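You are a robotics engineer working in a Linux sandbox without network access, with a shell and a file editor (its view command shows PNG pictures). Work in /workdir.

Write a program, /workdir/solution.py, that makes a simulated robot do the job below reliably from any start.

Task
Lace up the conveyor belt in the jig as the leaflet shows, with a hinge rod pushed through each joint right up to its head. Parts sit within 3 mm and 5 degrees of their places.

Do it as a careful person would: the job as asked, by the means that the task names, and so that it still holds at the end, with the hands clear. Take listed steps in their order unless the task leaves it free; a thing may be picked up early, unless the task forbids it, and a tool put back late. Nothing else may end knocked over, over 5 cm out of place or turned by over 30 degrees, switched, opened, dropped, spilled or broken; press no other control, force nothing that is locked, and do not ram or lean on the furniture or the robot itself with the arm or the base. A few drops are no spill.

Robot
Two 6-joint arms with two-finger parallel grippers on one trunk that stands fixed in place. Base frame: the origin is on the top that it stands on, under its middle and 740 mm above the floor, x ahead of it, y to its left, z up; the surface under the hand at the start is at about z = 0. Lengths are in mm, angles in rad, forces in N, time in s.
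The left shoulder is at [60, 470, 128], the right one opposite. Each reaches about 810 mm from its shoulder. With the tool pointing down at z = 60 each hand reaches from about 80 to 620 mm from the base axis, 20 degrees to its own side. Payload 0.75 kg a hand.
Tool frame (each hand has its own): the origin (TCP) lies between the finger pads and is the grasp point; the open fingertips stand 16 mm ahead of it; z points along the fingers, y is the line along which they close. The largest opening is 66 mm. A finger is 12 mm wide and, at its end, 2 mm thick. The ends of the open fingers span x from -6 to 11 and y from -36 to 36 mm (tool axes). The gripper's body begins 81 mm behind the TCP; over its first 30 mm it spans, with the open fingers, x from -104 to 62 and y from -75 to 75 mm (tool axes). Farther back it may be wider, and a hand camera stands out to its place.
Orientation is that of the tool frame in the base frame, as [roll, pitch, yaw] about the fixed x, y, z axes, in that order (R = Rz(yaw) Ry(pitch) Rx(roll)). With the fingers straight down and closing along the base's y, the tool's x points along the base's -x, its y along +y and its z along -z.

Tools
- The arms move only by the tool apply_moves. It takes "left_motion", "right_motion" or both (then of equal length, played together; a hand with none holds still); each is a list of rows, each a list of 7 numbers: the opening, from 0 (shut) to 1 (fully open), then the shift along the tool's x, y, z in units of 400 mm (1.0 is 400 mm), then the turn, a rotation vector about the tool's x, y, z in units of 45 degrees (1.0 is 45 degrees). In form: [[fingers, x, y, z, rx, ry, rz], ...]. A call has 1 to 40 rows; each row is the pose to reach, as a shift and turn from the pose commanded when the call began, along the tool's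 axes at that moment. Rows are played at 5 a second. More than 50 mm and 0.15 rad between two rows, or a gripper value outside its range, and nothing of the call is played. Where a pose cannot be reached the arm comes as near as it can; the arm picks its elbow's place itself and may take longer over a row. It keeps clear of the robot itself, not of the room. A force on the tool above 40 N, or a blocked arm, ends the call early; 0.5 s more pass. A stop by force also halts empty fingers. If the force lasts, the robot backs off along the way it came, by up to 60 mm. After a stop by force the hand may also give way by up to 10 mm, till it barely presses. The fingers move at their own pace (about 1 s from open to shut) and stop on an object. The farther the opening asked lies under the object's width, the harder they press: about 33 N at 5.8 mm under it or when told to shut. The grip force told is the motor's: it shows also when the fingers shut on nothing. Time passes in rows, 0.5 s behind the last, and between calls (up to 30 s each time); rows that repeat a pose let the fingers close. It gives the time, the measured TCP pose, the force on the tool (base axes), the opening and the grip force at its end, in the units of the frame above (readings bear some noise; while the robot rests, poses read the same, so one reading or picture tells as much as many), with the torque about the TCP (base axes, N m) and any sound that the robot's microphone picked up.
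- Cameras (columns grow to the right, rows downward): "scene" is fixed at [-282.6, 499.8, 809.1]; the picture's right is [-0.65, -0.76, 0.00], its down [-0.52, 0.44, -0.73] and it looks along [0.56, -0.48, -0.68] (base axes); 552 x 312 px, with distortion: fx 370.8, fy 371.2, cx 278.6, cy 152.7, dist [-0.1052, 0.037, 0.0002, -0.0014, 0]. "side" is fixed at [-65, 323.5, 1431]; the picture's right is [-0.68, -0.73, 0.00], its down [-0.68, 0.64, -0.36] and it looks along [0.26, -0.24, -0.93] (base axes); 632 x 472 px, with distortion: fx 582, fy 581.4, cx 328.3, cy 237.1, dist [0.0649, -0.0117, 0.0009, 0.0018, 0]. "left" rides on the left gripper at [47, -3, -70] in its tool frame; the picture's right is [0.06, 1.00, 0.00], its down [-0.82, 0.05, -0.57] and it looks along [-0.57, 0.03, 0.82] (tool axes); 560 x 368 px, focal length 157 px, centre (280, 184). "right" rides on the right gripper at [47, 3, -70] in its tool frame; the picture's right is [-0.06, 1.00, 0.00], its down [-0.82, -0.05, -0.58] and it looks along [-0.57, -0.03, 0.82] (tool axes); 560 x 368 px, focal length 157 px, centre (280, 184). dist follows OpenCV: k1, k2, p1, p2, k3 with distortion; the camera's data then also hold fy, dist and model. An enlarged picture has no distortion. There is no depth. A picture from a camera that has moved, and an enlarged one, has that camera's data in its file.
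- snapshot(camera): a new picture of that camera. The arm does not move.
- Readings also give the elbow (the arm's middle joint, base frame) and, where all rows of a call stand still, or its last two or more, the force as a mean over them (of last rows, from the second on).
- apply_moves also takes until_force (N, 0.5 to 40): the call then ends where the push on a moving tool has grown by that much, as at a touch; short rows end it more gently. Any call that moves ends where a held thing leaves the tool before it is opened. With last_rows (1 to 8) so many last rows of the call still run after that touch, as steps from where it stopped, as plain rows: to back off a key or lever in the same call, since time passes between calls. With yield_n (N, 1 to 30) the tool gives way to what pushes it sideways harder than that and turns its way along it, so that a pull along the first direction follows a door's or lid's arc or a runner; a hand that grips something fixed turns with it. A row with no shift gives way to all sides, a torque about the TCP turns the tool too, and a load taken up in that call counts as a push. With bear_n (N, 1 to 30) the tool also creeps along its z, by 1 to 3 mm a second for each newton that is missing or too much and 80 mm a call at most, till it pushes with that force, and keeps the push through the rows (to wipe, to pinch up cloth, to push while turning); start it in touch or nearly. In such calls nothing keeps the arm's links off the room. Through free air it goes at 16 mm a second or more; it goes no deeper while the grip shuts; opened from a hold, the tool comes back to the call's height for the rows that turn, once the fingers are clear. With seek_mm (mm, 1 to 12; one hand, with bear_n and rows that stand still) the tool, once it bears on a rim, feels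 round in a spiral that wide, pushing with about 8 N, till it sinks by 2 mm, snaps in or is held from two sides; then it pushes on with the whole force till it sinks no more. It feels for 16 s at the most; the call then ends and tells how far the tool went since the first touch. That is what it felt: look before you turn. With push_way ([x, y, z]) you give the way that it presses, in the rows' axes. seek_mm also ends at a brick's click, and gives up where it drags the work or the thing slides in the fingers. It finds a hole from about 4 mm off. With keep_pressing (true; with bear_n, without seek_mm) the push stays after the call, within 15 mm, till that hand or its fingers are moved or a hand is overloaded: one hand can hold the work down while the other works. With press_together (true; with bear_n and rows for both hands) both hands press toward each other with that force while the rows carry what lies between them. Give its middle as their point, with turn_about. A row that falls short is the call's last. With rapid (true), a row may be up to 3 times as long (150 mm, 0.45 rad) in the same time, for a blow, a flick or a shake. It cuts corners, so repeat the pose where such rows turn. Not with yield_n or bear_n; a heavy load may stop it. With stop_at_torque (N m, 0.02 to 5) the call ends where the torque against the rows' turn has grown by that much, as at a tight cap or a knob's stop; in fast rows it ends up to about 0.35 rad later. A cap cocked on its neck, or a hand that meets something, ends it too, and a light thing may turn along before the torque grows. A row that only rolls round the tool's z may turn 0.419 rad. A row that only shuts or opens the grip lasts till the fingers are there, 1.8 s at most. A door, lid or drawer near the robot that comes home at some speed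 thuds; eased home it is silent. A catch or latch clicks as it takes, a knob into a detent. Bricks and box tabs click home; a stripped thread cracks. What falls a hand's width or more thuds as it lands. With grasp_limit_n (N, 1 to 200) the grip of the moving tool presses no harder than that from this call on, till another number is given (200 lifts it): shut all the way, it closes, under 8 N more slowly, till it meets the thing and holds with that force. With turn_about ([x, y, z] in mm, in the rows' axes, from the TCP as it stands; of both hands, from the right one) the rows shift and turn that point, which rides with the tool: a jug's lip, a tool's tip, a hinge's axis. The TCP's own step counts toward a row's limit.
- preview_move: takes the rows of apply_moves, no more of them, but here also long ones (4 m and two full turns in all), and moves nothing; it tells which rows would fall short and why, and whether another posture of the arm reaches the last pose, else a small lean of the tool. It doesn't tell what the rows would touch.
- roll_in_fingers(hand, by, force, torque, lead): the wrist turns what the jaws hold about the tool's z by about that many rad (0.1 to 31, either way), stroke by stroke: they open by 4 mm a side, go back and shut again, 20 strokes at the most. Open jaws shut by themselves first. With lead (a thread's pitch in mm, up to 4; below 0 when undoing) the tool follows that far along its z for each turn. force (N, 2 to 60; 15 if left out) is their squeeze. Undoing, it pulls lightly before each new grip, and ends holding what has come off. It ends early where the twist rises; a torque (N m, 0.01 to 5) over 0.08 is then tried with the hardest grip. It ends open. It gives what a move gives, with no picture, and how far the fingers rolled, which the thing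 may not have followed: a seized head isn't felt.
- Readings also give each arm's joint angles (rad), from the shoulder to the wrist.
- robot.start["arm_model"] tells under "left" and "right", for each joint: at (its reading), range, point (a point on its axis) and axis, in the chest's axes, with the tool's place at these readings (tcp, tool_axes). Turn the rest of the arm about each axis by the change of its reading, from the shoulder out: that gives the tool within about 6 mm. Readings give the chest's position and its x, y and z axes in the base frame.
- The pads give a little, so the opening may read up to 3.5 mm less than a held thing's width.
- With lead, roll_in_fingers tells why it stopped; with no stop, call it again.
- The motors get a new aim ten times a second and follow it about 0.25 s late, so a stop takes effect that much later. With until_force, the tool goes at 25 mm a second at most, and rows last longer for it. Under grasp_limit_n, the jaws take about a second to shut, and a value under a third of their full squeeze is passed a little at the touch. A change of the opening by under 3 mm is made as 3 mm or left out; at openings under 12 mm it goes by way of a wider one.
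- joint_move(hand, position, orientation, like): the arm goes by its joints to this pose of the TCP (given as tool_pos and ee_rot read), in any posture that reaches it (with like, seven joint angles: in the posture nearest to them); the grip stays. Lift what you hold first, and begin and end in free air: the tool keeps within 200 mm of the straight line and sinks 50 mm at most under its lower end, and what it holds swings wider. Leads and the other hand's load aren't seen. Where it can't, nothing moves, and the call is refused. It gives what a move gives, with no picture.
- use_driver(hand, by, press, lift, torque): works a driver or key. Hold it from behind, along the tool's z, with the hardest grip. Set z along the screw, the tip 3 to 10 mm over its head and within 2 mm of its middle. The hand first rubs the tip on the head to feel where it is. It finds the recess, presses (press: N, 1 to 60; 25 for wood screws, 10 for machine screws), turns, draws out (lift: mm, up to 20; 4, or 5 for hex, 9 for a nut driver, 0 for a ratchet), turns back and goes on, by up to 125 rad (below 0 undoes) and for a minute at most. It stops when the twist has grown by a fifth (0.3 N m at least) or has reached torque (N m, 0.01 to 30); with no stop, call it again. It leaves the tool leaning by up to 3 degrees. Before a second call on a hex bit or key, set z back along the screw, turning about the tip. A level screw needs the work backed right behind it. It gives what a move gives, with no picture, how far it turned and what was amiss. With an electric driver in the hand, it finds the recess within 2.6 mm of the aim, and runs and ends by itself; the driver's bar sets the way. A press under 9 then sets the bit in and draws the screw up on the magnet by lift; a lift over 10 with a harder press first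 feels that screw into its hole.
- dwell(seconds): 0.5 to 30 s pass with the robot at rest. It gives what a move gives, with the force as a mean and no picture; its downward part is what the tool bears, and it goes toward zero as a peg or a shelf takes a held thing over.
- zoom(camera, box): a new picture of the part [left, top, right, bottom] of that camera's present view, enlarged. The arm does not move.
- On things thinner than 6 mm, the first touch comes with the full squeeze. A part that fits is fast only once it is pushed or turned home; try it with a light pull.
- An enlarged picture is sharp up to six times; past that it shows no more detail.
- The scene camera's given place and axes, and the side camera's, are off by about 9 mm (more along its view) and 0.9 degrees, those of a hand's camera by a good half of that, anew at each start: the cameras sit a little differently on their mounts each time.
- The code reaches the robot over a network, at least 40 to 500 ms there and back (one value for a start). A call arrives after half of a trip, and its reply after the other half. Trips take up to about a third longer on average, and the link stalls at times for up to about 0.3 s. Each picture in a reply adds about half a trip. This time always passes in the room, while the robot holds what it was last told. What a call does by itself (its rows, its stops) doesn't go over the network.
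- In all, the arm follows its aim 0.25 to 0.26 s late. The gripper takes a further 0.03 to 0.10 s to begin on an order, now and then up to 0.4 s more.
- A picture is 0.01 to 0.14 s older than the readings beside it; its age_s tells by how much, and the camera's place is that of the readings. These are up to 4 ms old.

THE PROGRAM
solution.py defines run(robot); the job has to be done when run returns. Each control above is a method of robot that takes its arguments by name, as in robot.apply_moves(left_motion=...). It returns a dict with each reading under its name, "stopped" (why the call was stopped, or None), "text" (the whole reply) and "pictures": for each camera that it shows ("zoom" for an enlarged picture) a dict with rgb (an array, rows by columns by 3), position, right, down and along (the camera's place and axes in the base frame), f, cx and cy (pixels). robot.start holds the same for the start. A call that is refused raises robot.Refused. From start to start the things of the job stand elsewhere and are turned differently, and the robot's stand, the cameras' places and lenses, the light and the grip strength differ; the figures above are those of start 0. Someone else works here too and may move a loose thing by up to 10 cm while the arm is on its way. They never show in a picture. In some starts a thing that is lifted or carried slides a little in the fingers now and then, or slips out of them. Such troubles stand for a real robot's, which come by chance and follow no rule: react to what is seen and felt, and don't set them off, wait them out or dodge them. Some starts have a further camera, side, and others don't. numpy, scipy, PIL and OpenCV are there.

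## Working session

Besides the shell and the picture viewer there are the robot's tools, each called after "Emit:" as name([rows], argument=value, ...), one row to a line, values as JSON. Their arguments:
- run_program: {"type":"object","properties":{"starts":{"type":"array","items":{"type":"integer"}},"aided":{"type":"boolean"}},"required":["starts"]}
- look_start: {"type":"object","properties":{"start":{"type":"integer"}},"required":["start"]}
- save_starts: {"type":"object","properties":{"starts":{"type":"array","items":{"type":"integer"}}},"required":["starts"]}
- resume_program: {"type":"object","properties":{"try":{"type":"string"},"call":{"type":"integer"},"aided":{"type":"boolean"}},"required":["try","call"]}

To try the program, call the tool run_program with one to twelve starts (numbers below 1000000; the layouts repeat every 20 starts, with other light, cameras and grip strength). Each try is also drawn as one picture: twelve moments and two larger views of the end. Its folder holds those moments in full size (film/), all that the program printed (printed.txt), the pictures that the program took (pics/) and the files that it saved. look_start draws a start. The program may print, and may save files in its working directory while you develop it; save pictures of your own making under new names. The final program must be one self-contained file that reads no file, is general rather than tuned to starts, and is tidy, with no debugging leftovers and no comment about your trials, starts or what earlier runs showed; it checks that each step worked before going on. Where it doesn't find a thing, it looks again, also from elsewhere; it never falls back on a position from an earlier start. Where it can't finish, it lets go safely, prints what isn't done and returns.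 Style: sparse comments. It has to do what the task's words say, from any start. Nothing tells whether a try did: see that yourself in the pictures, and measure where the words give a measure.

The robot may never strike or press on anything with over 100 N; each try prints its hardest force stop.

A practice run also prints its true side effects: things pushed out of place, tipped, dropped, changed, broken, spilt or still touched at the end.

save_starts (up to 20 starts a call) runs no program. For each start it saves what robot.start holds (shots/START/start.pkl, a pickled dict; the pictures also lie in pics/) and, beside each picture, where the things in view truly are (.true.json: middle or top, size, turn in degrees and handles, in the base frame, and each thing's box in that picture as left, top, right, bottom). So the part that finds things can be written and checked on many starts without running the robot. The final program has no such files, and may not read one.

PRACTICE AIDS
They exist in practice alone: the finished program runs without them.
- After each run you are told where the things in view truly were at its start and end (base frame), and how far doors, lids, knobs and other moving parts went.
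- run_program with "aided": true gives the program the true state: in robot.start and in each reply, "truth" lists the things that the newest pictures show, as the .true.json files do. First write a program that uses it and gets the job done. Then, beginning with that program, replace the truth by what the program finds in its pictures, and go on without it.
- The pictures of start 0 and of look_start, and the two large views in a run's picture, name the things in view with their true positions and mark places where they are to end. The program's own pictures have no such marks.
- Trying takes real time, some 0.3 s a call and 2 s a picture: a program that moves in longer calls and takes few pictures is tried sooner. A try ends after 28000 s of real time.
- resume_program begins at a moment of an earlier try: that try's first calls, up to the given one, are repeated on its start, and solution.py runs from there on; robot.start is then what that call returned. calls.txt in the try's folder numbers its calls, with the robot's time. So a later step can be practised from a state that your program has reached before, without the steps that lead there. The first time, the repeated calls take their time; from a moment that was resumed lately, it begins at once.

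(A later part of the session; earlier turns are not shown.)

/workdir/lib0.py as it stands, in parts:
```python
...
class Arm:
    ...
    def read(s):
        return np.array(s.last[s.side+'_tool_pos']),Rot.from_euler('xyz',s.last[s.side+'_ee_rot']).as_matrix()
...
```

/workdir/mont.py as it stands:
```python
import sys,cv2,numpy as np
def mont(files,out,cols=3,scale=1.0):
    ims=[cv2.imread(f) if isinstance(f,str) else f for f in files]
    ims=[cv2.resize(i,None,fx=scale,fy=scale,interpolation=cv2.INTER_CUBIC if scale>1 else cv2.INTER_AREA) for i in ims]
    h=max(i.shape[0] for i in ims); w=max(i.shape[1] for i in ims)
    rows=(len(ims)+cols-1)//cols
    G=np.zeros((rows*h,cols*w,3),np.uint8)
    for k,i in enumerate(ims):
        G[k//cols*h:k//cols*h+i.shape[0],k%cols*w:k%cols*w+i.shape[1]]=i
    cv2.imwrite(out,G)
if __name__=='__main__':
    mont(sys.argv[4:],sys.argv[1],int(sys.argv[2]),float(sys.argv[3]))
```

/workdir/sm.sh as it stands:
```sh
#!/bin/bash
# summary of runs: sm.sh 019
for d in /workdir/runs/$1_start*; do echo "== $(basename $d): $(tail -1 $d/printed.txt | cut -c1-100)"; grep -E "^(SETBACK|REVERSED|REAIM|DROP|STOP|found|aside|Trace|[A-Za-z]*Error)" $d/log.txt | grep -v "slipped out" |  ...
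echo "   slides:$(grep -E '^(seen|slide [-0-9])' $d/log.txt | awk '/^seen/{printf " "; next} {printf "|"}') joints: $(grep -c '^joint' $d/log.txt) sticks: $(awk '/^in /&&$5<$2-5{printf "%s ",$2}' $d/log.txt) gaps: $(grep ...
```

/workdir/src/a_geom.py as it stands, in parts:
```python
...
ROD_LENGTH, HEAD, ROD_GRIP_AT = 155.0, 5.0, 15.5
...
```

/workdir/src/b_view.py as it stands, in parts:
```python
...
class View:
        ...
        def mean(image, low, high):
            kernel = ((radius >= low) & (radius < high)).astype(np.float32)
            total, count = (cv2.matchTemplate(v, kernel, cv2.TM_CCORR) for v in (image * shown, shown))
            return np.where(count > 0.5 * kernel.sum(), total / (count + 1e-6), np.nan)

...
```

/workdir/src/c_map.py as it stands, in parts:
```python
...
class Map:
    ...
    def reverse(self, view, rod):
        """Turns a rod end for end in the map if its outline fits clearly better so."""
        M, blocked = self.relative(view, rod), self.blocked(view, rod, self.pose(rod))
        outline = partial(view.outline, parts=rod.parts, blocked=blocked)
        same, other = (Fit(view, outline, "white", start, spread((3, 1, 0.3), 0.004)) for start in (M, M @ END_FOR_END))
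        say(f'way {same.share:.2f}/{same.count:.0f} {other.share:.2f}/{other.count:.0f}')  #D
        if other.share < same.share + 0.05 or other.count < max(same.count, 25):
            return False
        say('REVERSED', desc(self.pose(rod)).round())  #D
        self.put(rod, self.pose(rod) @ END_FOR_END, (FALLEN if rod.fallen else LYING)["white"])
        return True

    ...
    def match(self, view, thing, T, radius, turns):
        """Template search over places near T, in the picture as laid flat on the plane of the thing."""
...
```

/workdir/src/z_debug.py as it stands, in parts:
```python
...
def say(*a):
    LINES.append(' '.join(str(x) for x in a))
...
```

Emit:
run_program(starts=[1137,1147,1014,1000,1087,1081,1169,1113,1084,1030,1161,1157])

```text
start 1137: the program ran to its end; ended at 681 s after 366 calls; force stops 0; side effects: none; picture: runs/059_start1137/film.png
truly, at the start (base frame, mm): flight module middle [208.0, 374.0, 26.0], turned -161.0 degrees; hinge rod middle [308.0, -260.0, 25.0], turned 8.0 degrees; flat belt module middle [98.0, 131.0, 8.0], turned 159.0 degrees; hinge rod middle [344.0, -255.0, 25.0], turned -172.0 degrees; flat belt module middle [288.0, 228.0, 8.0], turned -62.0 degrees; hinge rod middle [379.0, -250.0, 25.0], turned -172.0 degrees; flight module middle [614.0, 245.0, 26.0], turned -2.0 degrees; hinge rod middle [413.0, -245.0, 25.0], turned -172.0 degrees; flat belt module middle [398.0, 160.0, 8.0], turned -89.0 degrees; hinge rod middle [448.0, -240.0, 25.0], turned -172.0 degrees; rod rack middle [378.0, -251.0, 13.0], turned -82.0 degrees; family tray lid middle [355.0, 795.0, 14.0], turned 0.0 degrees
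truly, at the end (base frame, mm): flight module middle [417.0, 6.0, 54.0], turned 89.0 degrees; hinge rod middle [360.0, 3.0, 35.0], turned -1.0 degrees; flat belt module middle [341.0, 6.0, 36.0], turned -91.0 degrees; hinge rod middle [322.0, 3.0, 35.0], turned 179.0 degrees; flat belt module middle [379.0, 6.0, 36.0], turned -91.0 degrees; hinge rod middle [285.0, 3.0, 35.0], turned 179.0 degrees; flight module middle [304.0, 6.0, 54.0], turned 89.0 degrees; hinge rod middle [397.0, 3.0, 35.0], turned 179.0 degrees; flat belt module middle [266.0, 6.0, 36.0], turned -91.0 degrees; hinge rod middle [436.0, 2.0, 36.0], turned 180.0 degrees; rod rack middle [373.0, -252.0, 13.0], turned -82.0 degrees
The belt is laced.

start 1147: the program ran to its end; ended at 779 s after 373 calls; force stops 0; side effects: none; picture: runs/059_start1147/film.png
truly, at the start (base frame, mm): flight module middle [241.0, 410.0, 26.0], turned 130.0 degrees; hinge rod middle [197.0, -331.0, 25.0], turned -14.0 degrees; flat belt module middle [125.0, 100.0, 8.0], turned 29.0 degrees; hinge rod middle [232.0, -340.0, 25.0], turned 166.0 degrees; flat belt module middle [303.0, 224.0, 8.0], turned -73.0 degrees; hinge rod middle [266.0, -348.0, 25.0], turned 166.0 degrees; flight module middle [550.0, 275.0, 26.0], turned -115.0 degrees; hinge rod middle [300.0, -357.0, 25.0], turned 166.0 degrees; flat belt module middle [398.0, 175.0, 8.0], turned 90.0 degrees; hinge rod middle [334.0, -365.0, 25.0], turned 166.0 degrees; rod rack middle [265.0, -349.0, 13.0], turned -104.0 degrees
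truly, at the end (base frame, mm): flight module middle [417.0, 6.0, 54.0], turned -90.0 degrees; hinge rod middle [285.0, 3.0, 35.0], turned 0.0 degrees; flat belt module middle [266.0, 6.0, 36.0], turned -91.0 degrees; hinge rod middle [324.0, 3.0, 35.0], turned -180.0 degrees; flat belt module middle [380.0, 6.0, 36.0], turned -90.0 degrees; hinge rod middle [361.0, 2.0, 35.0], turned -180.0 degrees; flight module middle [305.0, 6.0, 54.0], turned -90.0 degrees; hinge rod middle [398.0, 3.0, 35.0], turned 180.0 degrees; flat belt module middle [342.0, 6.0, 36.0], turned 90.0 degrees; hinge rod middle [436.0, 2.0, 36.0], turned -180.0 degrees; rod rack middle [262.0, -349.0, 13.0], turned -104.0 degrees
Setback: the part is no longer where it was
The belt is laced.

start 1014: the program ran to its end; ended at 686 s after 364 calls; force stops 0; side effects: none; picture: runs/059_start1014/film.png
truly, at the start (base frame, mm): flight module middle [241.0, 364.0, 26.0], turned 21.0 degrees; hinge rod middle [228.0, -395.0, 25.0], turned -31.0 degrees; flat belt module middle [135.0, 183.0, 8.0], turned -89.0 degrees; hinge rod middle [259.0, -413.0, 25.0], turned 149.0 degrees; flat belt module middle [220.0, 181.0, 8.0], turned -93.0 degrees; hinge rod middle [289.0, -431.0, 25.0], turned 149.0 degrees; flight module middle [498.0, 263.0, 26.0], turned 131.0 degrees; hinge rod middle [319.0, -449.0, 25.0], turned 149.0 degrees; flat belt module middle [319.0, 115.0, 8.0], turned -95.0 degrees; hinge rod middle [349.0, -467.0, 25.0], turned 149.0 degrees; rod rack middle [288.0, -431.0, 13.0], turned -121.0 degrees; family tray lid middle [305.0, 745.0, 14.0], turned 0.0 degrees
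truly, at the end (base frame, mm): flight module middle [367.0, -44.0, 54.0], turned -90.0 degrees; hinge rod middle [234.0, -47.0, 35.0], turned 0.0 degrees; flat belt module middle [330.0, -44.0, 36.0], turned -90.0 degrees; hinge rod middle [273.0, -47.0, 35.0], turned 180.0 degrees; flat belt module middle [292.0, -44.0, 36.0], turned -90.0 degrees; hinge rod middle [311.0, -47.0, 35.0], turned -180.0 degrees; flight module middle [254.0, -44.0, 54.0], turned 90.0 degrees; hinge rod middle [348.0, -47.0, 35.0], turned 180.0 degrees; flat belt module middle [216.0, -44.0, 36.0], turned -90.0 degrees; hinge rod middle [387.0, -48.0, 36.0], turned -180.0 degrees; rod rack middle [286.0, -430.0, 13.0], turned -121.0 degrees; family tray lid middle [305.0, 745.0, 14.0], turned 0.0 degrees
The belt is laced.

start 1000: the program ran to its end; ended at 711 s after 376 calls; force stops 0; side effects: none; picture: runs/059_start1000/film.png
truly, at the start (base frame, mm): flight module middle [263.0, 316.0, 26.0], turned 25.0 degrees; hinge rod middle [349.0, -331.0, 25.0], turned -29.0 degrees; flat belt module middle [153.0, 104.0, 8.0], turned 46.0 degrees; hinge rod middle [381.0, -349.0, 25.0], turned 151.0 degrees; flat belt module middle [325.0, 160.0, 8.0], turned -77.0 degrees; hinge rod middle [412.0, -366.0, 25.0], turned 151.0 degrees; flight module middle [500.0, 170.0, 26.0], turned -92.0 degrees; hinge rod middle [442.0, -383.0, 25.0], turned 151.0 degrees; flat belt module middle [421.0, 208.0, 8.0], turned -93.0 degrees; hinge rod middle [473.0, -400.0, 25.0], turned 151.0 degrees; rod rack middle [411.0, -366.0, 13.0], turned -119.0 degrees
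truly, at the end (base frame, mm): flight module middle [418.0, -44.0, 54.0], turned -90.0 degrees; hinge rod middle [362.0, -47.0, 35.0], turned 0.0 degrees; flat belt module middle [380.0, -44.0, 36.0], turned 90.0 degrees; hinge rod middle [323.0, -47.0, 35.0], turned 180.0 degrees; flat belt module middle [343.0, -44.0, 36.0], turned -90.0 degrees; hinge rod middle [286.0, -47.0, 35.0], turned -180.0 degrees; flight module middle [305.0, -44.0, 54.0], turned -90.0 degrees; hinge rod middle [436.0, -48.0, 36.0], turned -180.0 degrees; flat belt module middle [267.0, -44.0, 36.0], turned -90.0 degrees; hinge rod middle [399.0, -47.0, 35.0], turned -180.0 degrees; rod rack middle [407.0, -365.0, 13.0], turned -120.0 degrees; family tray lid middle [355.0, 745.0, 14.0], turned 0.0 degrees
The belt is laced.

start 1087: the program ran to its end; ended at 701 s after 364 calls; force stops 0; side effects: none; picture: runs/059_start1087/film.png
truly, at the start (base frame, mm): flight module middle [241.0, 410.0, 26.0], turned 130.0 degrees; hinge rod middle [197.0, -331.0, 25.0], turned -14.0 degrees; flat belt module middle [125.0, 100.0, 8.0], turned 29.0 degrees; hinge rod middle [232.0, -340.0, 25.0], turned 166.0 degrees; flat belt module middle [303.0, 224.0, 8.0], turned -73.0 degrees; hinge rod middle [266.0, -348.0, 25.0], turned 166.0 degrees; flight module middle [550.0, 275.0, 26.0], turned -115.0 degrees; hinge rod middle [300.0, -357.0, 25.0], turned 166.0 degrees; flat belt module middle [398.0, 175.0, 8.0], turned 90.0 degrees; hinge rod middle [334.0, -365.0, 25.0], turned 166.0 degrees; rod rack middle [265.0, -349.0, 13.0], turned -104.0 degrees
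truly, at the end (base frame, mm): flight module middle [417.0, 5.0, 54.0], turned -90.0 degrees; hinge rod middle [286.0, 3.0, 35.0], turned 0.0 degrees; flat belt module middle [342.0, 6.0, 36.0], turned 90.0 degrees; hinge rod middle [324.0, 3.0, 35.0], turned -180.0 degrees; flat belt module middle [380.0, 6.0, 36.0], turned -90.0 degrees; hinge rod middle [361.0, 3.0, 35.0], turned -180.0 degrees; flight module middle [305.0, 6.0, 54.0], turned -90.0 degrees; hinge rod middle [398.0, 2.0, 35.0], turned 180.0 degrees; flat belt module middle [267.0, 6.0, 36.0], turned 90.0 degrees; hinge rod middle [436.0, 2.0, 36.0], turned 180.0 degrees; rod rack middle [263.0, -349.0, 13.0], turned -104.0 degrees
The belt is laced.

start 1081: the program ran to its end; ended at 663 s after 380 calls; force stops 0; side effects: none; picture: runs/059_start1081/film.png
truly, at the start (base frame, mm): flight module middle [295.0, 432.0, 26.0], turned -147.0 degrees; hinge rod middle [256.0, -262.0, 25.0], turned -11.0 degrees; flat belt module middle [175.0, 269.0, 8.0], turned 101.0 degrees; hinge rod middle [292.0, -269.0, 25.0], turned 169.0 degrees; flat belt module middle [267.0, 202.0, 8.0], turned -97.0 degrees; hinge rod middle [326.0, -275.0, 25.0], turned 169.0 degrees; flight module middle [450.0, 296.0, 26.0], turned 87.0 degrees; hinge rod middle [361.0, -282.0, 25.0], turned 169.0 degrees; flat belt module middle [357.0, 231.0, 8.0], turned -90.0 degrees; hinge rod middle [395.0, -288.0, 25.0], turned 169.0 degrees; rod rack middle [326.0, -276.0, 13.0], turned -101.0 degrees; probe chart middle [584.0, -855.0, 133.0], turned -90.0 degrees; leaflet middle [568.0, -78.0, 133.0], turned -92.0 degrees
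truly, at the end (base frame, mm): flight module middle [367.0, 6.0, 54.0], turned 90.0 degrees; hinge rod middle [311.0, 3.0, 35.0], turned 0.0 degrees; flat belt module middle [330.0, 6.0, 36.0], turned 90.0 degrees; hinge rod middle [274.0, 2.0, 35.0], turned 180.0 degrees; flat belt module middle [293.0, 6.0, 36.0], turned -90.0 degrees; hinge rod middle [235.0, 3.0, 35.0], turned 180.0 degrees; flight module middle [255.0, 6.0, 54.0], turned 90.0 degrees; hinge rod middle [349.0, 3.0, 35.0], turned -180.0 degrees; flat belt module middle [217.0, 6.0, 36.0], turned -90.0 degrees; hinge rod middle [386.0, 2.0, 36.0], turned 180.0 degrees; rod rack middle [325.0, -276.0, 13.0], turned -101.0 degrees
Setback: the part slipped out of the hand
The belt is laced.

start 1169: the program ran to its end; ended at 598 s after 363 calls; force stops 0; side effects: none; picture: runs/059_start1169/film.png
truly, at the start (base frame, mm): flight module middle [272.0, 400.0, 26.0], turned 144.0 degrees; hinge rod middle [153.0, -338.0, 25.0], turned 26.0 degrees; flat belt module middle [99.0, 128.0, 8.0], turned -158.0 degrees; hinge rod middle [185.0, -322.0, 25.0], turned -154.0 degrees; flat belt module middle [237.0, 179.0, 8.0], turned -94.0 degrees; hinge rod middle [217.0, -306.0, 25.0], turned -154.0 degrees; flight module middle [548.0, 154.0, 26.0], turned 55.0 degrees; hinge rod middle [248.0, -290.0, 25.0], turned -154.0 degrees; flat belt module middle [370.0, 174.0, 8.0], turned -107.0 degrees; hinge rod middle [279.0, -275.0, 25.0], turned -154.0 degrees; rod rack middle [216.0, -307.0, 13.0], turned -64.0 degrees; leaflet middle [571.0, -173.0, 133.0], turned -96.0 degrees; family tray lid middle [305.0, 745.0, 14.0], turned 0.0 degrees
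truly, at the end (base frame, mm): flight module middle [367.0, -44.0, 54.0], turned -90.0 degrees; hinge rod middle [233.0, -47.0, 35.0], turned -1.0 degrees; flat belt module middle [291.0, -44.0, 36.0], turned -91.0 degrees; hinge rod middle [272.0, -47.0, 35.0], turned 179.0 degrees; flat belt module middle [215.0, -44.0, 36.0], turned -91.0 degrees; hinge rod middle [310.0, -47.0, 35.0], turned 179.0 degrees; flight module middle [252.0, -44.0, 54.0], turned 89.0 degrees; hinge rod middle [348.0, -47.0, 35.0], turned 180.0 degrees; flat belt module middle [329.0, -44.0, 36.0], turned -90.0 degrees; hinge rod middle [386.0, -48.0, 36.0], turned -180.0 degrees; rod rack middle [214.0, -308.0, 13.0], turned -64.0 degrees; leaflet middle [571.0, -173.0, 133.0], turned -96.0 degrees; family tray lid middle [305.0, 745.0, 14.0], turned 0.0 degrees
The belt is laced.

start 1113: the program ran to its end; ended at 656 s after 355 calls; force stops 0; side effects: none; picture: runs/059_start1113/film.png
truly, at the start (base frame, mm): flight module middle [527.0, 392.0, 26.0], turned -81.0 degrees; hinge rod middle [198.0, -225.0, 25.0], turned -14.0 degrees; flat belt module middle [86.0, 219.0, 8.0], turned 151.0 degrees; hinge rod middle [233.0, -234.0, 25.0], turned 166.0 degrees; flat belt module middle [271.0, 241.0, 8.0], turned -88.0 degrees; hinge rod middle [267.0, -243.0, 25.0], turned 166.0 degrees; flight module middle [300.0, 418.0, 26.0], turned 73.0 degrees; hinge rod middle [301.0, -252.0, 25.0], turned 166.0 degrees; flat belt module middle [394.0, 190.0, 8.0], turned 92.0 degrees; hinge rod middle [335.0, -260.0, 25.0], turned 166.0 degrees; rod rack middle [267.0, -243.0, 13.0], turned -104.0 degrees
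truly, at the end (base frame, mm): flight module middle [304.0, 6.0, 54.0], turned -90.0 degrees; hinge rod middle [285.0, 3.0, 35.0], turned 0.0 degrees; flat belt module middle [342.0, 6.0, 36.0], turned 90.0 degrees; hinge rod middle [323.0, 3.0, 35.0], turned -180.0 degrees; flat belt module middle [380.0, 6.0, 36.0], turned -90.0 degrees; hinge rod middle [361.0, 3.0, 35.0], turned 180.0 degrees; flight module middle [418.0, 6.0, 54.0], turned -90.0 degrees; hinge rod middle [399.0, 3.0, 35.0], turned 180.0 degrees; flat belt module middle [266.0, 6.0, 36.0], turned 89.0 degrees; hinge rod middle [436.0, 2.0, 36.0], turned -180.0 degrees; rod rack middle [264.0, -244.0, 13.0], turned -105.0 degrees
The belt is laced.

start 1084: the program ran to its end; ended at 1899 s after 980 calls; force stops 0; side effects: none; picture: runs/059_start1084/film.png
truly, at the start (base frame, mm): flight module middle [294.0, 396.0, 26.0], turned 5.0 degrees; hinge rod middle [327.0, -267.0, 25.0], turned -8.0 degrees; flat belt module middle [91.0, 56.0, 8.0], turned -87.0 degrees; hinge rod middle [363.0, -273.0, 25.0], turned 172.0 degrees; flat belt module middle [424.0, -126.0, 8.0], turned -8.0 degrees; hinge rod middle [397.0, -278.0, 25.0], turned 172.0 degrees; flight module middle [556.0, 315.0, 26.0], turned 177.0 degrees; hinge rod middle [432.0, -283.0, 25.0], turned 172.0 degrees; flat belt module middle [285.0, 256.0, 8.0], turned 167.0 degrees; hinge rod middle [466.0, -288.0, 25.0], turned 172.0 degrees; probe chart middle [634.0, -855.0, 133.0], turned -90.0 degrees; rod rack middle [396.0, -278.0, 13.0], turned -98.0 degrees
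truly, at the end (base frame, mm): flight module middle [418.0, 5.0, 54.0], turned -90.0 degrees; hinge rod middle [362.0, 3.0, 35.0], turned 0.0 degrees; flat belt module middle [342.0, 6.0, 36.0], turned 90.0 degrees; hinge rod middle [323.0, -1.0, 35.0], turned -180.0 degrees; flat belt module middle [265.0, 6.0, 36.0], turned -90.0 degrees; hinge rod middle [292.0, -41.0, 48.0], turned 19.0 degrees; flight module middle [305.0, 6.0, 54.0], turned -90.0 degrees; hinge rod middle [436.0, 2.0, 36.0], turned -180.0 degrees; flat belt module middle [380.0, 6.0, 36.0], turned -90.0 degrees; hinge rod middle [398.0, 1.0, 35.0], turned -180.0 degrees; rod rack middle [390.0, -278.0, 13.0], turned -99.0 degrees
Setback: the part is no longer where it was
Setback: the rod is not seen to be in up to its head
Setback: the rod is not seen to be in up to its head
Setback: the rod is not seen to be in up to its head
Setback: the rod is not seen to be in up to its head
Setback: the rod is not seen to be in up to its head
Setback: the rod is not seen to be in up to its head
Setback: the rod is not seen to be in up to its head
Setback: the rod is not seen to be in up to its head
Setback: the rod is not seen to be in up to its head
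Setback: the rod is not seen to be in up to its head
Setback: the rod is not seen to be in up to its head
Setback: the rod is not seen to be in up to its head
Setback: the rod is not seen to be in up to its head
Setback: the rod is not seen to be in up to its head
Not done: rod 5, the last check

start 1030: the program ran to its end; ended at 705 s after 370 calls; force stops 0; side effects: none; picture: runs/059_start1030/film.png
truly, at the start (base frame, mm): flight module middle [347.0, 328.0, 26.0], turned 20.0 degrees; hinge rod middle [247.0, -470.0, 25.0], turned 18.0 degrees; flat belt module middle [38.0, 119.0, 8.0], turned -158.0 degrees; hinge rod middle [282.0, -459.0, 25.0], turned -162.0 degrees; flat belt module middle [181.0, 142.0, 8.0], turned -92.0 degrees; hinge rod middle [315.0, -448.0, 25.0], turned -162.0 degrees; flight module middle [341.0, 180.0, 26.0], turned -89.0 degrees; hinge rod middle [348.0, -438.0, 25.0], turned -162.0 degrees; flat belt module middle [260.0, 157.0, 8.0], turned -91.0 degrees; hinge rod middle [382.0, -427.0, 25.0], turned -162.0 degrees; rod rack middle [315.0, -449.0, 13.0], turned -72.0 degrees; leaflet middle [489.0, -75.0, 133.0], turned -90.0 degrees; family tray lid middle [205.0, 745.0, 14.0], turned 0.0 degrees
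truly, at the end (base frame, mm): flight module middle [267.0, -44.0, 54.0], turned 90.0 degrees; hinge rod middle [286.0, -48.0, 36.0], turned 0.0 degrees; flat belt module middle [230.0, -44.0, 36.0], turned -90.0 degrees; hinge rod middle [248.0, -47.0, 35.0], turned -180.0 degrees; flat belt module middle [192.0, -44.0, 36.0], turned -90.0 degrees; hinge rod middle [211.0, -47.0, 35.0], turned 180.0 degrees; flight module middle [155.0, -44.0, 54.0], turned -90.0 degrees; hinge rod middle [173.0, -47.0, 35.0], turned -180.0 degrees; flat belt module middle [117.0, -44.0, 36.0], turned -90.0 degrees; hinge rod middle [136.0, -47.0, 35.0], turned -180.0 degrees; rod rack middle [311.0, -450.0, 13.0], turned -73.0 degrees; leaflet middle [489.0, -75.0, 133.0], turned -90.0 degrees; family tray lid middle [205.0, 745.0, 14.0], turned 0.0 degrees
The belt is laced.

start 1161: the program ran to its end; ended at 611 s after 370 calls; force stops 0; side effects: none; picture: runs/059_start1161/film.png
truly, at the start (base frame, mm): flight module middle [295.0, 432.0, 26.0], turned -147.0 degrees; hinge rod middle [256.0, -262.0, 25.0], turned -11.0 degrees; flat belt module middle [175.0, 269.0, 8.0], turned 101.0 degrees; hinge rod middle [292.0, -269.0, 25.0], turned 169.0 degrees; flat belt module middle [267.0, 202.0, 8.0], turned -97.0 degrees; hinge rod middle [326.0, -275.0, 25.0], turned 169.0 degrees; flight module middle [450.0, 296.0, 26.0], turned 87.0 degrees; hinge rod middle [361.0, -282.0, 25.0], turned 169.0 degrees; flat belt module middle [357.0, 231.0, 8.0], turned -90.0 degrees; hinge rod middle [395.0, -288.0, 25.0], turned 169.0 degrees; rod rack middle [326.0, -276.0, 13.0], turned -101.0 degrees; probe chart middle [584.0, -855.0, 133.0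], turned -90.0 degrees; leaflet middle [568.0, -78.0, 133.0], turned -92.0 degrees
truly, at the end (base frame, mm): flight module middle [367.0, 6.0, 54.0], turned 90.0 degrees; hinge rod middle [274.0, 3.0, 35.0], turned 0.0 degrees; flat belt module middle [292.0, 6.0, 36.0], turned -90.0 degrees; hinge rod middle [311.0, 3.0, 35.0], turned -180.0 degrees; flat belt module middle [330.0, 6.0, 36.0], turned 90.0 degrees; hinge rod middle [236.0, 3.0, 35.0], turned 180.0 degrees; flight module middle [255.0, 6.0, 54.0], turned 90.0 degrees; hinge rod middle [349.0, 2.0, 35.0], turned 180.0 degrees; flat belt module middle [217.0, 6.0, 36.0], turned -90.0 degrees; hinge rod middle [386.0, 2.0, 36.0], turned 180.0 degrees; rod rack middle [324.0, -276.0, 13.0], turned -101.0 degrees
Setback: the part is no longer where it was
The belt is laced.

start 1157: the program ran to its end; ended at 620 s after 373 calls; force stops 0; side effects: none; picture: runs/059_start1157/film.png
truly, at the start (base frame, mm): flight module middle [208.0, 374.0, 26.0], turned -161.0 degrees; hinge rod middle [308.0, -260.0, 25.0], turned 8.0 degrees; flat belt module middle [98.0, 131.0, 8.0], turned 159.0 degrees; hinge rod middle [344.0, -255.0, 25.0], turned -172.0 degrees; flat belt module middle [288.0, 228.0, 8.0], turned -62.0 degrees; hinge rod middle [379.0, -250.0, 25.0], turned -172.0 degrees; flight module middle [614.0, 245.0, 26.0], turned -2.0 degrees; hinge rod middle [413.0, -245.0, 25.0], turned -172.0 degrees; flat belt module middle [398.0, 160.0, 8.0], turned -89.0 degrees; hinge rod middle [448.0, -240.0, 25.0], turned -172.0 degrees; rod rack middle [378.0, -251.0, 13.0], turned -82.0 degrees
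truly, at the end (base frame, mm): flight module middle [417.0, 6.0, 54.0], turned 89.0 degrees; hinge rod middle [359.0, 3.0, 35.0], turned -1.0 degrees; flat belt module middle [341.0, 6.0, 36.0], turned -91.0 degrees; hinge rod middle [322.0, 2.0, 35.0], turned 179.0 degrees; flat belt module middle [378.0, 6.0, 36.0], turned -91.0 degrees; hinge rod middle [285.0, 3.0, 35.0], turned 179.0 degrees; flight module middle [303.0, 6.0, 54.0], turned 89.0 degrees; hinge rod middle [397.0, 3.0, 35.0], turned 179.0 degrees; flat belt module middle [266.0, 6.0, 36.0], turned -91.0 degrees; hinge rod middle [436.0, 2.0, 36.0], turned 180.0 degrees; rod rack middle [374.0, -251.0, 13.0], turned -82.0 degrees
Setback: the part is no longer where it was
The belt is laced.
```

```bash
cd /workdir; ./sm.sh 059 3 | cut -c1-150 | grep -v slides; d=runs/059_start1084; n=$(grep -n "^joint 5" $d/log.txt | tail -1 | cut -d: -f1); sed -n "$((n-14)),$((n+48))p" $d/log.txt | cut -c1-170
```

```text
== 059_start1000: The belt is laced.
== 059_start1014: The belt is laced.
== 059_start1030: The belt is laced.
== 059_start1081: The belt is laced.
      1 STOP 183 stopped in row 5 (left hand): the held thing left the tool; the commanded pose is now the m
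      1 found flat[446. 295.  -4.   0.   1. 177.]
== 059_start1084: Not done: rod 5, the last check
      1 found flight[ 429. -117.    2.   -1.   -3.   84.]
      1 SETBACK advance (7,) the part is no longer where it was 
      3 REAIM
== 059_start1087: The belt is laced.
== 059_start1113: The belt is laced.
== 059_start1137: The belt is laced.
== 059_start1147: The belt is laced.
      1 found flat[175. 183.   0.  -1.  -2. -62.]
      1 SETBACK advance (5,) the part is no longer where it was 
== 059_start1157: The belt is laced.
      1 found flat[327. 187.   1.  -2.  -3.  -1.]
      1 SETBACK advance (7,) the part is no longer where it was 
== 059_start1161: The belt is laced.
      1 SETBACK advance (3,) the part is no longer where it was 
== 059_start1169: The belt is laced.
head -0.2 y 0.0 -0.091
gap -0.20432338330263833
rod [ 411. -196.   25.   -0.    1.  -98.] 0.0 cost 2
route [27.1]
  [97] call 343 r rod:0.89/66/s1.8
way 0.89/66 0.93/74
  [98] call 345 r rod:0.86/71/s0.8
way 0.87/72 0.90/75
  [99] call 348 r rod:0.78/68/s0.5
way 0.79/68 0.79/69
pick err [ 0.3 -0.1 -0.4] [ 410.5 -196.4   25.2   -0.     0.7  -97.5]
width 4.5
route [11.5]
  [100] call 353 r flat5:0.99/48/s0.5 flight4:0.89/13/s0.2 end0:1.00/9/s1.0
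joint 5 [-0.6 -0.4 -0.1]
hold 0.78 n 56 [-0.4  0.1  0.4 -0.  -1.5 -0.2] w 4.5
  [101] call 355 r
tip [-8.1 -0.7 29.8] [0, 4, -4] 0.00
hold 0.78 n 55 [ 0.4 -0.1 -0.1  0.  -0.   0. ] w 4.5
  [102] call 357 r
mouth 1.08 0.5 0.75
bore [-30.9  -1.1   3.8]
hold 0.78 n 55 [ 1.1  0.   0.   0.   0.1 -0. ] w 4.5
  [103] call 361 r
mouth 1.14 0.25 -0.5
aimed [-8.   0.5 -0.2]
first [-2.8 -3.3 -6.5] [-6.0, -14.9, -0.1]
REAIM
hold 0.78 n 56 [ 1.3  0.   0.2  0.  -1.7  0.1] w 4.5
  [104] call 365 r
mouth 0.53 8.25 -4.75
bore [-24.7  -7.6  14.8]
hold 0.83 n 55 [ 3.1 -0.   0.   0.   0.4 -0.1] w 4.5
  [105] call 369 r
mouth 1.07 -6.75 4.75
aimed [-7.9  6.7 -6.3]
REAIM
hold 0.89 n 58 [ 1.7  0.  -0.   0.   0.2 -0. ] w 4.5
  [106] call 371 r
mouth 1.11 -0.25 -0.25
bore [-28.8   1.1   4.5]
hold 0.88 n 55 [ 1.   0.  -0.1  0.   0.1 -0. ] w 4.5
  [107] call 375 r
mouth 1.07 0.5 -0.25
aimed [-8.5  0.6 -0.3]
first [ 8.3  0.4 -0.4] [-4.2, -5.4, -1.0]
  [108] call 379 r
mouth 0.80 -8.25 -4.5
stripe 0.000
in 24 0 0 13.4 [-6.1, -15.2, 0.4] [10.8 -2.3  2.5] [-2.3 -4.1]
in 24 1 1.5 13.4 [-5.6, -13.4, -0.9] [10.6 -1.3  1. ] [-1.2 -2.5]
in 24 -1.5 0.5 22.9 [-3.8, -5.2, 0.2] [ 1.1 -2.5 -0.5] [-2.5  0.3]
in 43 0 0 42.7 [-3.7, -6.1, 0.1] [ 0.5 -1.3  0.6] [-1.2 -0.6]
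in 62 0 0 61.4 [-4.3, -6.2, 1.2] [ 0.5 -0.3 -1.2] [-0.3  1.1]
in 81 0 0 79.9 [-4.3, -6.8, 0.6] [ 1.  -2.4 -1.3] [-2.4  1.2]
in 100 0 0 98.2 [-4.1, -7.9, 1.2] [ 1.5 -3.2 -2.5] [-3.2  2.3]
in 117 0 0 114.7 [-4.1, -8.9, 3.7] [ 2.  -4.7 -2.2] [-4.7  2. ]
route [59.8]
  [109] call 393 r flat5:0.98/55/s0.5 flight4:0.83/9/s0.3
head 5.4 y -6.0 -0.090
gap inf
push 55 [ 0.2 -0.6  0.2] [-3.1, -4.4, 0.1]
push 47 [ 1.3 -0.   0.7] [-4.5, -6.7, -0.6]
```

```bash
cd /workdir; export OPENBLAS_NUM_THREADS=1; d=runs/059_start1084; python mont.py /tmp/m.png 3 0.8 $d/v097.jpg $d/v099.jpg $d/v103.jpg $d/v107.jpg $d/v108.jpg $d/v109.jpg; grep -E "^(map|rod |way|found|REVERSED)" $d/log.txt | cut -c1-200 | awk '/^way/{printf " | %s",$0; next}{printf "\n%s",$0}'; grep -E "^  \[(3|4|[7-9][0-9])\].* r .*rod" $d/log.txt | cut -c1-220 | head -12
```

```text
map flat[ 427. -118.   83.]-60 rod[ 322. -338.   83.]0 rod[ 428. -351.   83.]0 rod[ 412. -198.  -97.]0 rod[ 358. -342.   83.]0 rod[ 462. -355.   83.]0 end[455.  13.   1.]0 flight[285. 402.  97.]60 fla
rod [ 428. -350.   25.   -0.    0.   83.] 0.0 cost 4 | way 1.00/81 0.85/70 | way 1.00/82 0.86/70 | way 1.00/79 0.88/66
rod [ 463. -355.   25.   -0.    0.   83.] 0.0 cost 3 | way 1.00/82 0.85/70 | way 1.00/83 0.89/73 | way 1.00/79 0.89/67
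found flight[ 429. -117.    2.   -1.   -3.   84.]
rod [ 321. -336.   25.   -0.    0.   83.] 0.0 cost 4 | way 1.00/83 0.83/72 | way 0.95/80 0.81/68 | way 0.93/81 0.76/66
rod [ 357. -342.   25.    0.    0.   83.] 0.0 cost 5 | way 0.97/79 0.84/73 | way 0.95/80 0.79/71 | way 0.99/85 0.81/69
rod [ 411. -196.   25.   -0.    1.  -98.] 0.0 cost 2 | way 0.89/66 0.93/74 | way 0.87/72 0.90/75 | way 0.79/68 0.79/69  [3] call 7 r flat*:0.94/38/s0.8 rod*:1.00/42/s0.2 rod*:1.00/42/s0.1 rod*:0.92/40/s0.1 rod*:1.00/42/s0.1 rod*:1.00/29/s0.1
  [4] call 9 r rod:0.92/72/s1.3 rod:0.98/75/s1.5 rod:0.99/76/s0.5 rod:0.97/75/s1.1 rod:0.98/76/s1.0 flat:0.94/36/s1.0 flat*:0.19/6/s0.5 end*:0.19/4/s1.3 end*:0.98/19/s0.6
  [70] call 231 r rod:0.83/69/s1.1 rod:0.82/40/s0.9
  [75] call 248 r rod:1.00/83/s0.9 rod:0.96/57/s2.0 rod:0.84/36/s0.3 flight4:1.00/8/s1.4 flight1:1.00/11/s1.2
  [76] call 250 r rod:0.95/80/s0.4 rod:0.94/47/s2.1 rod:0.50/16/s0.5 rod*:0.54/17/s0.6 flight4:0.91/12/s1.9 flight1:1.00/14/s0.9
  [77] call 253 r rod:0.94/81/s0.7 rod:0.94/46/s1.8 rod:0.52/15/s0.9 rod*:0.52/15/s0.9 flight4:0.81/13/s1.8 flight1:1.00/18/s0.9
  [79] call 259 r rod:0.62/15/s0.4 rod*:0.68/22/s0.4
  [81] call 265 r rod:0.36/4/s1.5 rod*:0.83/47/s4.2
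  [83] call 271 r rod:0.30/4/s2.2 rod*:0.30/4/s3.8
  [87] call 302 r rod:0.98/80/s0.7 rod:0.79/51/s1.6 flight1:1.00/11/s1.0
  [88] call 304 r rod:0.95/80/s0.7 rod:0.63/33/s0.8 rod*:0.64/34/s0.9 flight1:1.00/14/s0.8
  [89] call 307 r rod:0.99/85/s0.7 rod:0.55/27/s1.0 rod*:0.56/27/s1.1 flight1:0.88/14/s0.7
```

View /tmp/m.png

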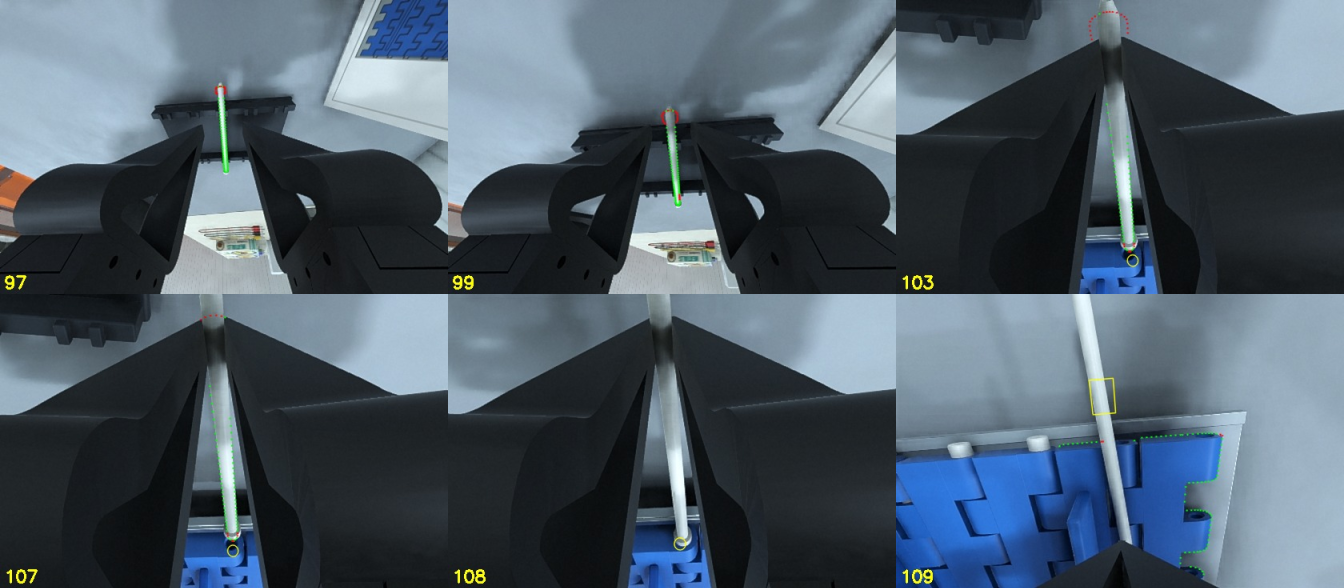

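```bash
cd /workdir; export OPENBLAS_NUM_THREADS=1; python - <<'E'
import glob,re,numpy as np
rows=[]
for f in sorted(glob.glob('runs/0[3-5]?_start*/log.txt')):
    L=open(f).read().split('\n'); i=0
    for j,l in enumerate(L):
        if l.startswith('rod ['): i=0; z=l
        m=re.match(r'way ([\d.]+)/(\d+) ([\d.]+)/(\d+)',l)
        if m:
            a=[float(x) for x in m.groups()]; rows.append((a[0]-a[2],a[1]-a[3],f[5:18],i,l,L[j+1].startswith('REV'),z[4:30])); i+=1
print(len(rows)); d=np.array([r[:2] for r in rows]); print(np.percentile(d,[1,2,5,25,50,75,99],axis=0).round(2).tolist())
for r in sorted(rows)[:44]: print(r[2:])
E
cat dev/replay.py | head -40
```

```text
1769
[[-0.03, -5.0], [-0.01, -3.0], [0.05, 3.0], [0.15, 9.0], [0.17, 11.0], [0.19, 15.0], [0.31, 22.0]]
('042_start124/', 0, 'way 0.70/23 0.88/29', True, '[ 435.  -70.   10.   -0.  ')
('058_start1047', 2, 'way 0.71/21 0.88/23', False, '[ 177. -409.   23.    0.  ')
('043_start123/', 0, 'way 0.56/19 0.73/26', True, '[346.   7.  56.   1.  19. ')
('043_start124/', 0, 'way 0.75/29 0.88/37', True, '[ 427. -194.   19.    0.  ')
('042_start123/', 0, 'way 0.79/29 0.90/35', True, '[333.  41.  60.   0.   4. ')
('043_start123/', 1, 'way 0.76/38 0.86/40', True, '[ 317. -117.   15.    2.  ')
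('043_start124/', 0, 'way 0.80/35 0.89/42', True, '[134.  11.  27.   0.  -5. ')
('043_start123/', 0, 'way 0.68/33 0.77/35', True, '[ 340. -140.    7.   -1.  ')
('043_start124/', 4, 'way 0.83/59 0.91/60', True, '[108.  13.  -0.   0.  -2. ')
('042_start124/', 0, 'way 0.89/21 0.97/24', False, '[ 434.  -69.   10.    0.  ')
('033_start119/', 0, 'way 0.82/63 0.89/69', True, '[ 233. -294.   25.   -0.  ')
('042_start124/', 0, 'way 0.89/21 0.96/24', False, '[ 435.  -71.    9.   -0.  ')
('042_start124/', 1, 'way 0.76/30 0.81/30', False, '[ 402. -221.   13.    0.  ')
('042_start124/', 0, 'way 0.89/20 0.94/23', False, '[ 434.  -69.   10.    0.  ')
('059_start1084', 0, 'way 0.89/66 0.93/74', False, '[ 411. -196.   25.   -0.  ')
('042_start124/', 1, 'way 0.94/69 0.97/76', False, '[ 434.  -68.   11.   -0.  ')
('042_start124/', 1, 'way 0.95/72 0.98/79', False, '[ 435.  -71.    9.   -0.  ')
('042_start124/', 1, 'way 0.95/68 0.98/73', False, '[ 434.  -69.   10.   -0.  ')
('059_start1084', 1, 'way 0.87/72 0.90/75', False, '[ 411. -196.   25.   -0.  ')
('042_start124/', 1, 'way 0.97/70 0.99/76', False, '[ 440.  -62.   40.    0.  ')
('042_start124/', 3, 'way 0.95/69 0.97/74', False, '[ 440.  -62.   40.    0.  ')
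('043_start124/', 0, 'way 0.71/59 0.73/64', False, '[ 388.   85.   73.   -0.  ')
('042_start124/', 1, 'way 0.93/71 0.95/78', False, '[ 435.  -70.    9.   -0.  ')
('042_start124/', 4, 'way 0.93/68 0.95/73', False, '[ 440.  -62.   40.    0.  ')
('042_start124/', 2, 'way 0.92/65 0.94/69', False, '[ 434.  -69.   10.    0.  ')
('043_start123/', 0, 'way 0.81/74 0.83/76', False, '[ 317. -117.   15.    2.  ')
('042_start124/', 1, 'way 0.97/72 0.98/79', False, '[ 434.  -69.   10.    0.  ')
('042_start124/', 1, 'way 0.96/69 0.97/74', False, '[ 434.  -68.   11.   -0.  ')
('042_start124/', 1, 'way 0.97/72 0.98/77', False, '[ 434.  -70.    9.    0.  ')
('042_start124/', 2, 'way 0.91/63 0.92/68', False, '[ 434.  -68.   11.   -0.  ')
('042_start124/', 3, 'way 0.96/69 0.97/74', False, '[ 435.  -70.    9.   -0.  ')
('042_start124/', 4, 'way 0.95/68 0.96/73', False, '[ 434.  -69.   10.    0.  ')
('042_start124/', 3, 'way 0.95/68 0.96/72', False, '[ 434.  -69.   10.    0.  ')
('042_start124/', 0, 'way 0.97/33 0.98/36', False, '[ 440.  -62.   40.    0.  ')
('042_start124/', 4, 'way 0.97/70 0.98/73', False, '[ 434.  -69.   10.    0.  ')
('042_start122/', 4, 'way 0.77/56 0.78/56', False, '[ 389. -197.   49.    0.  ')
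('043_start127/', 1, 'way 0.79/71 0.80/69', False, '[ 181. -408.   25.   -0.  ')
('042_start124/', 1, 'way 0.93/69 0.94/74', False, '[ 434.  -69.   10.    0.  ')
('042_start124/', 3, 'way 0.93/65 0.94/69', False, '[ 435.  -71.    9.   -0.  ')
('042_start124/', 0, 'way 0.93/20 0.94/22', False, '[ 434.  -68.   11.   -0.  ')
('042_start124/', 2, 'way 0.95/67 0.95/73', False, '[ 435.  -70.    9.   -0.  ')
('042_start124/', 4, 'way 0.96/69 0.96/73', False, '[ 434.  -68.   11.   -0.  ')
('042_start124/', 2, 'way 0.96/69 0.96/72', False, '[ 434.  -69.   10.   -0.  ')
('042_start124/', 3, 'way 0.96/68 0.96/71', False, '[ 434.  -68.   11.   -0.  ')
"""dev/replay.py RUN : feeds the recorded replies to the present code until the calls differ in kind"""
import sys,pickle,glob,os,numpy as np
src=''.join(open(f).read() for f in sorted(glob.glob('/workdir/src/[a-z]_*.py')))
open('/tmp/replay_src.py','w').write(src)
exec(compile(src,'/tmp/replay_src.py','exec'))
SAVE=len(sys.argv)>2
R,_=pickle.load(open(f'/workdir/runs/{sys.argv[1]}/rec.pkl','rb'))
class End(BaseException): pass
class Fake:
    start=R[0][2]; i=0
    class Refused(Exception): pass
    def __getattr__(s,name):
        def call(**kw):
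            j=s.i+1
            if name in('snapshot','zoom'):
                while j<len(R) and R[j][0] not in('snapshot','zoom'): j+=1
            elif j<len(R) and R[j][0] in('snapshot','zoom'): return R[max(k for k in range(j) if 'left_tool_pos' in R[k][2])][2]
            if j>=len(R) or (name in('snapshot','zoom') and R[j][0]!=name): raise End()
            s.i=j; return R[j][2]
        return call
os.makedirs('/tmp/rp',exist_ok=True); os.chdir('/tmp/rp')
try: _run(Tap(Fake()))
except (End,KeyError): pass
print('\n'.join(LINES))
```

```bash
cd /workdir; export OPENBLAS_NUM_THREADS=1; python - <<'E'
def sub(f,a,b):
    s=open(f).read(); assert s.count(a)==1,(f,a,s.count(a)); open(f,'w').write(s.replace(a,b))
sub('src/c_map.py','''        say(f'way {same.share:.2f}/{same.count:.0f} {other.share:.2f}/{other.count:.0f}')  #D
''','''        say(f'way {same.share:.2f}/{same.count:.0f} {other.share:.2f}/{other.count:.0f}', *[f'head {f.good[f.points[:, 0] <= HEAD].mean():.2f}/{np.sum(f.points[:, 0] <= HEAD)} tip {f.good[f.points[:, 0] >= 147.9].mean():.2f}/{np.sum(f.points[:, 0] >= 147.9)}' for f in (same, other) if f.share])  #D
''')
E
cat > /tmp/rr.sh <<'E'
for r in "$@"; do timeout 250 python dev/replay.py $r 2>&1 | grep "^way" | sed "s/^/$r /" > /tmp/way_$r.txt; done
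E
time ( (bash /tmp/rr.sh 059_start1084 059_start1030 059_start1087 059_start1000 033_start119) & (bash /tmp/rr.sh 059_start1113 059_start1161 059_start1137 059_start1147 059_start1014) & wait ); cat /tmp/way_059_start1084.txt | tail -6; cat /tmp/way_033*; cat /tmp/way_059* | awk '{print $6}' | cut -d/ -f1 | sort -n | awk '{a[NR]=$1} END{print NR; for(i=1;i<=12;i++) printf "%s ",a[i]; print "... median",a[int(NR/2)]}'; cat /tmp/way_059* | sort -k6 | head -8
```

```text
059_start1084 way 0.97/79 0.84/73 head 0.94/18 tip 0.75/4 head 0.27/15 tip 0.15/13
059_start1084 way 0.95/80 0.79/71 head 1.00/20 tip 1.00/5 head 0.27/15 tip 0.14/14
059_start1084 way 0.99/85 0.81/69 head 1.00/23 tip 1.00/10 head 0.00/14 tip 0.47/17
059_start1084 way 0.89/66 0.93/74 head 0.11/18 tip 1.00/4 head 0.12/16 tip 1.00/13
059_start1084 way 0.87/72 0.90/75 head 0.15/20 tip 1.00/6 head 0.00/14 tip 0.53/15
059_start1084 way 0.79/68 0.79/69 head 0.17/23 tip 1.00/10 head 0.00/14 tip 0.56/18
033_start119 way 1.00/80 0.83/69 head 1.00/18 tip 1.00/4 head 0.14/14 tip 0.00/14
033_start119 way 0.85/70 0.74/61 head 1.00/20 tip 0.00/6 head 0.00/14 tip 0.62/16
033_start119 way 0.91/76 0.72/58 head 1.00/23 tip 0.90/10 head 0.07/14 tip 0.38/16
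033_start119 way 0.86/70 0.72/61 head 1.00/18 tip 0.00/4 head 0.00/15 tip 0.14/14
033_start119 way 0.84/69 0.73/61 head 1.00/20 tip 0.00/6 head 0.00/14 tip 0.07/15
033_start119 way 0.93/78 0.76/63 head 1.00/23 tip 0.20/10 head 0.07/15 tip 0.44/16
033_start119 way 0.85/67 0.73/59 head 1.00/18 tip 0.00/4 head 0.00/15 tip 0.50/14
033_start119 way 0.91/75 0.78/64 head 1.00/20 tip 0.00/6 head 0.00/14 tip 0.44/16
033_start119 way 0.89/75 0.70/59 head 1.00/23 tip 0.40/10 head 0.07/15 tip 0.38/16
033_start119 way 0.82/63 0.89/69 head 0.11/18 tip 0.75/4 head 0.13/15 tip 1.00/12
033_start119 way 1.00/79 0.84/68 head 1.00/18 tip 1.00/4 head 0.33/15 tip 0.07/14
033_start119 way 0.96/77 0.75/65 head 1.00/20 tip 1.00/6 head 0.07/14 tip 0.13/15
033_start119 way 1.00/83 0.81/65 head 1.00/23 tip 1.00/10 head 0.07/14 tip 0.25/16
033_start119 way 0.77/59 0.71/56 head 0.44/18 tip 0.00/4 head 0.00/14 tip 0.57/14
033_start119 way 0.86/72 0.73/64 head 1.00/20 tip 0.00/6 head 0.00/15 tip 0.13/15
033_start119 way 0.86/73 0.71/57 head 1.00/23 tip 0.00/10 head 0.00/15 tip 0.38/16
135
0.11 0.15 0.17 0.27 0.47 0.50 0.56 0.59 0.60 0.65 0.67 0.89 ... median 1.00
059_start1084 way 0.89/66 0.93/74 head 0.11/18 tip 1.00/4 head 0.12/16 tip 1.00/13
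059_start1084 way 0.87/72 0.90/75 head 0.15/20 tip 1.00/6 head 0.00/14 tip 0.53/15
059_start1084 way 0.79/68 0.79/69 head 0.17/23 tip 1.00/10 head 0.00/14 tip 0.56/18
059_start1087 way 0.79/78 0.77/75 head 0.27/22 tip 0.60/10 head 0.00/14 tip 0.61/18
059_start1087 way 0.84/60 0.77/55 head 0.47/19 tip 0.75/4 head 0.00/14 tip 0.64/14
059_start1000 way 0.91/75 0.86/71 head 0.50/18 tip 0.75/4 head 0.07/15 tip 0.77/13
059_start1000 way 0.88/70 0.79/64 head 0.56/18 tip 0.75/4 head 0.00/15 tip 0.46/13
059_start1087 way 0.79/82 0.72/72 head 0.59/29 tip 0.56/9 head 0.00/14 tip 0.52/21
real	2m57.803s
user	5m6.370s
sys	0m4.822s
```

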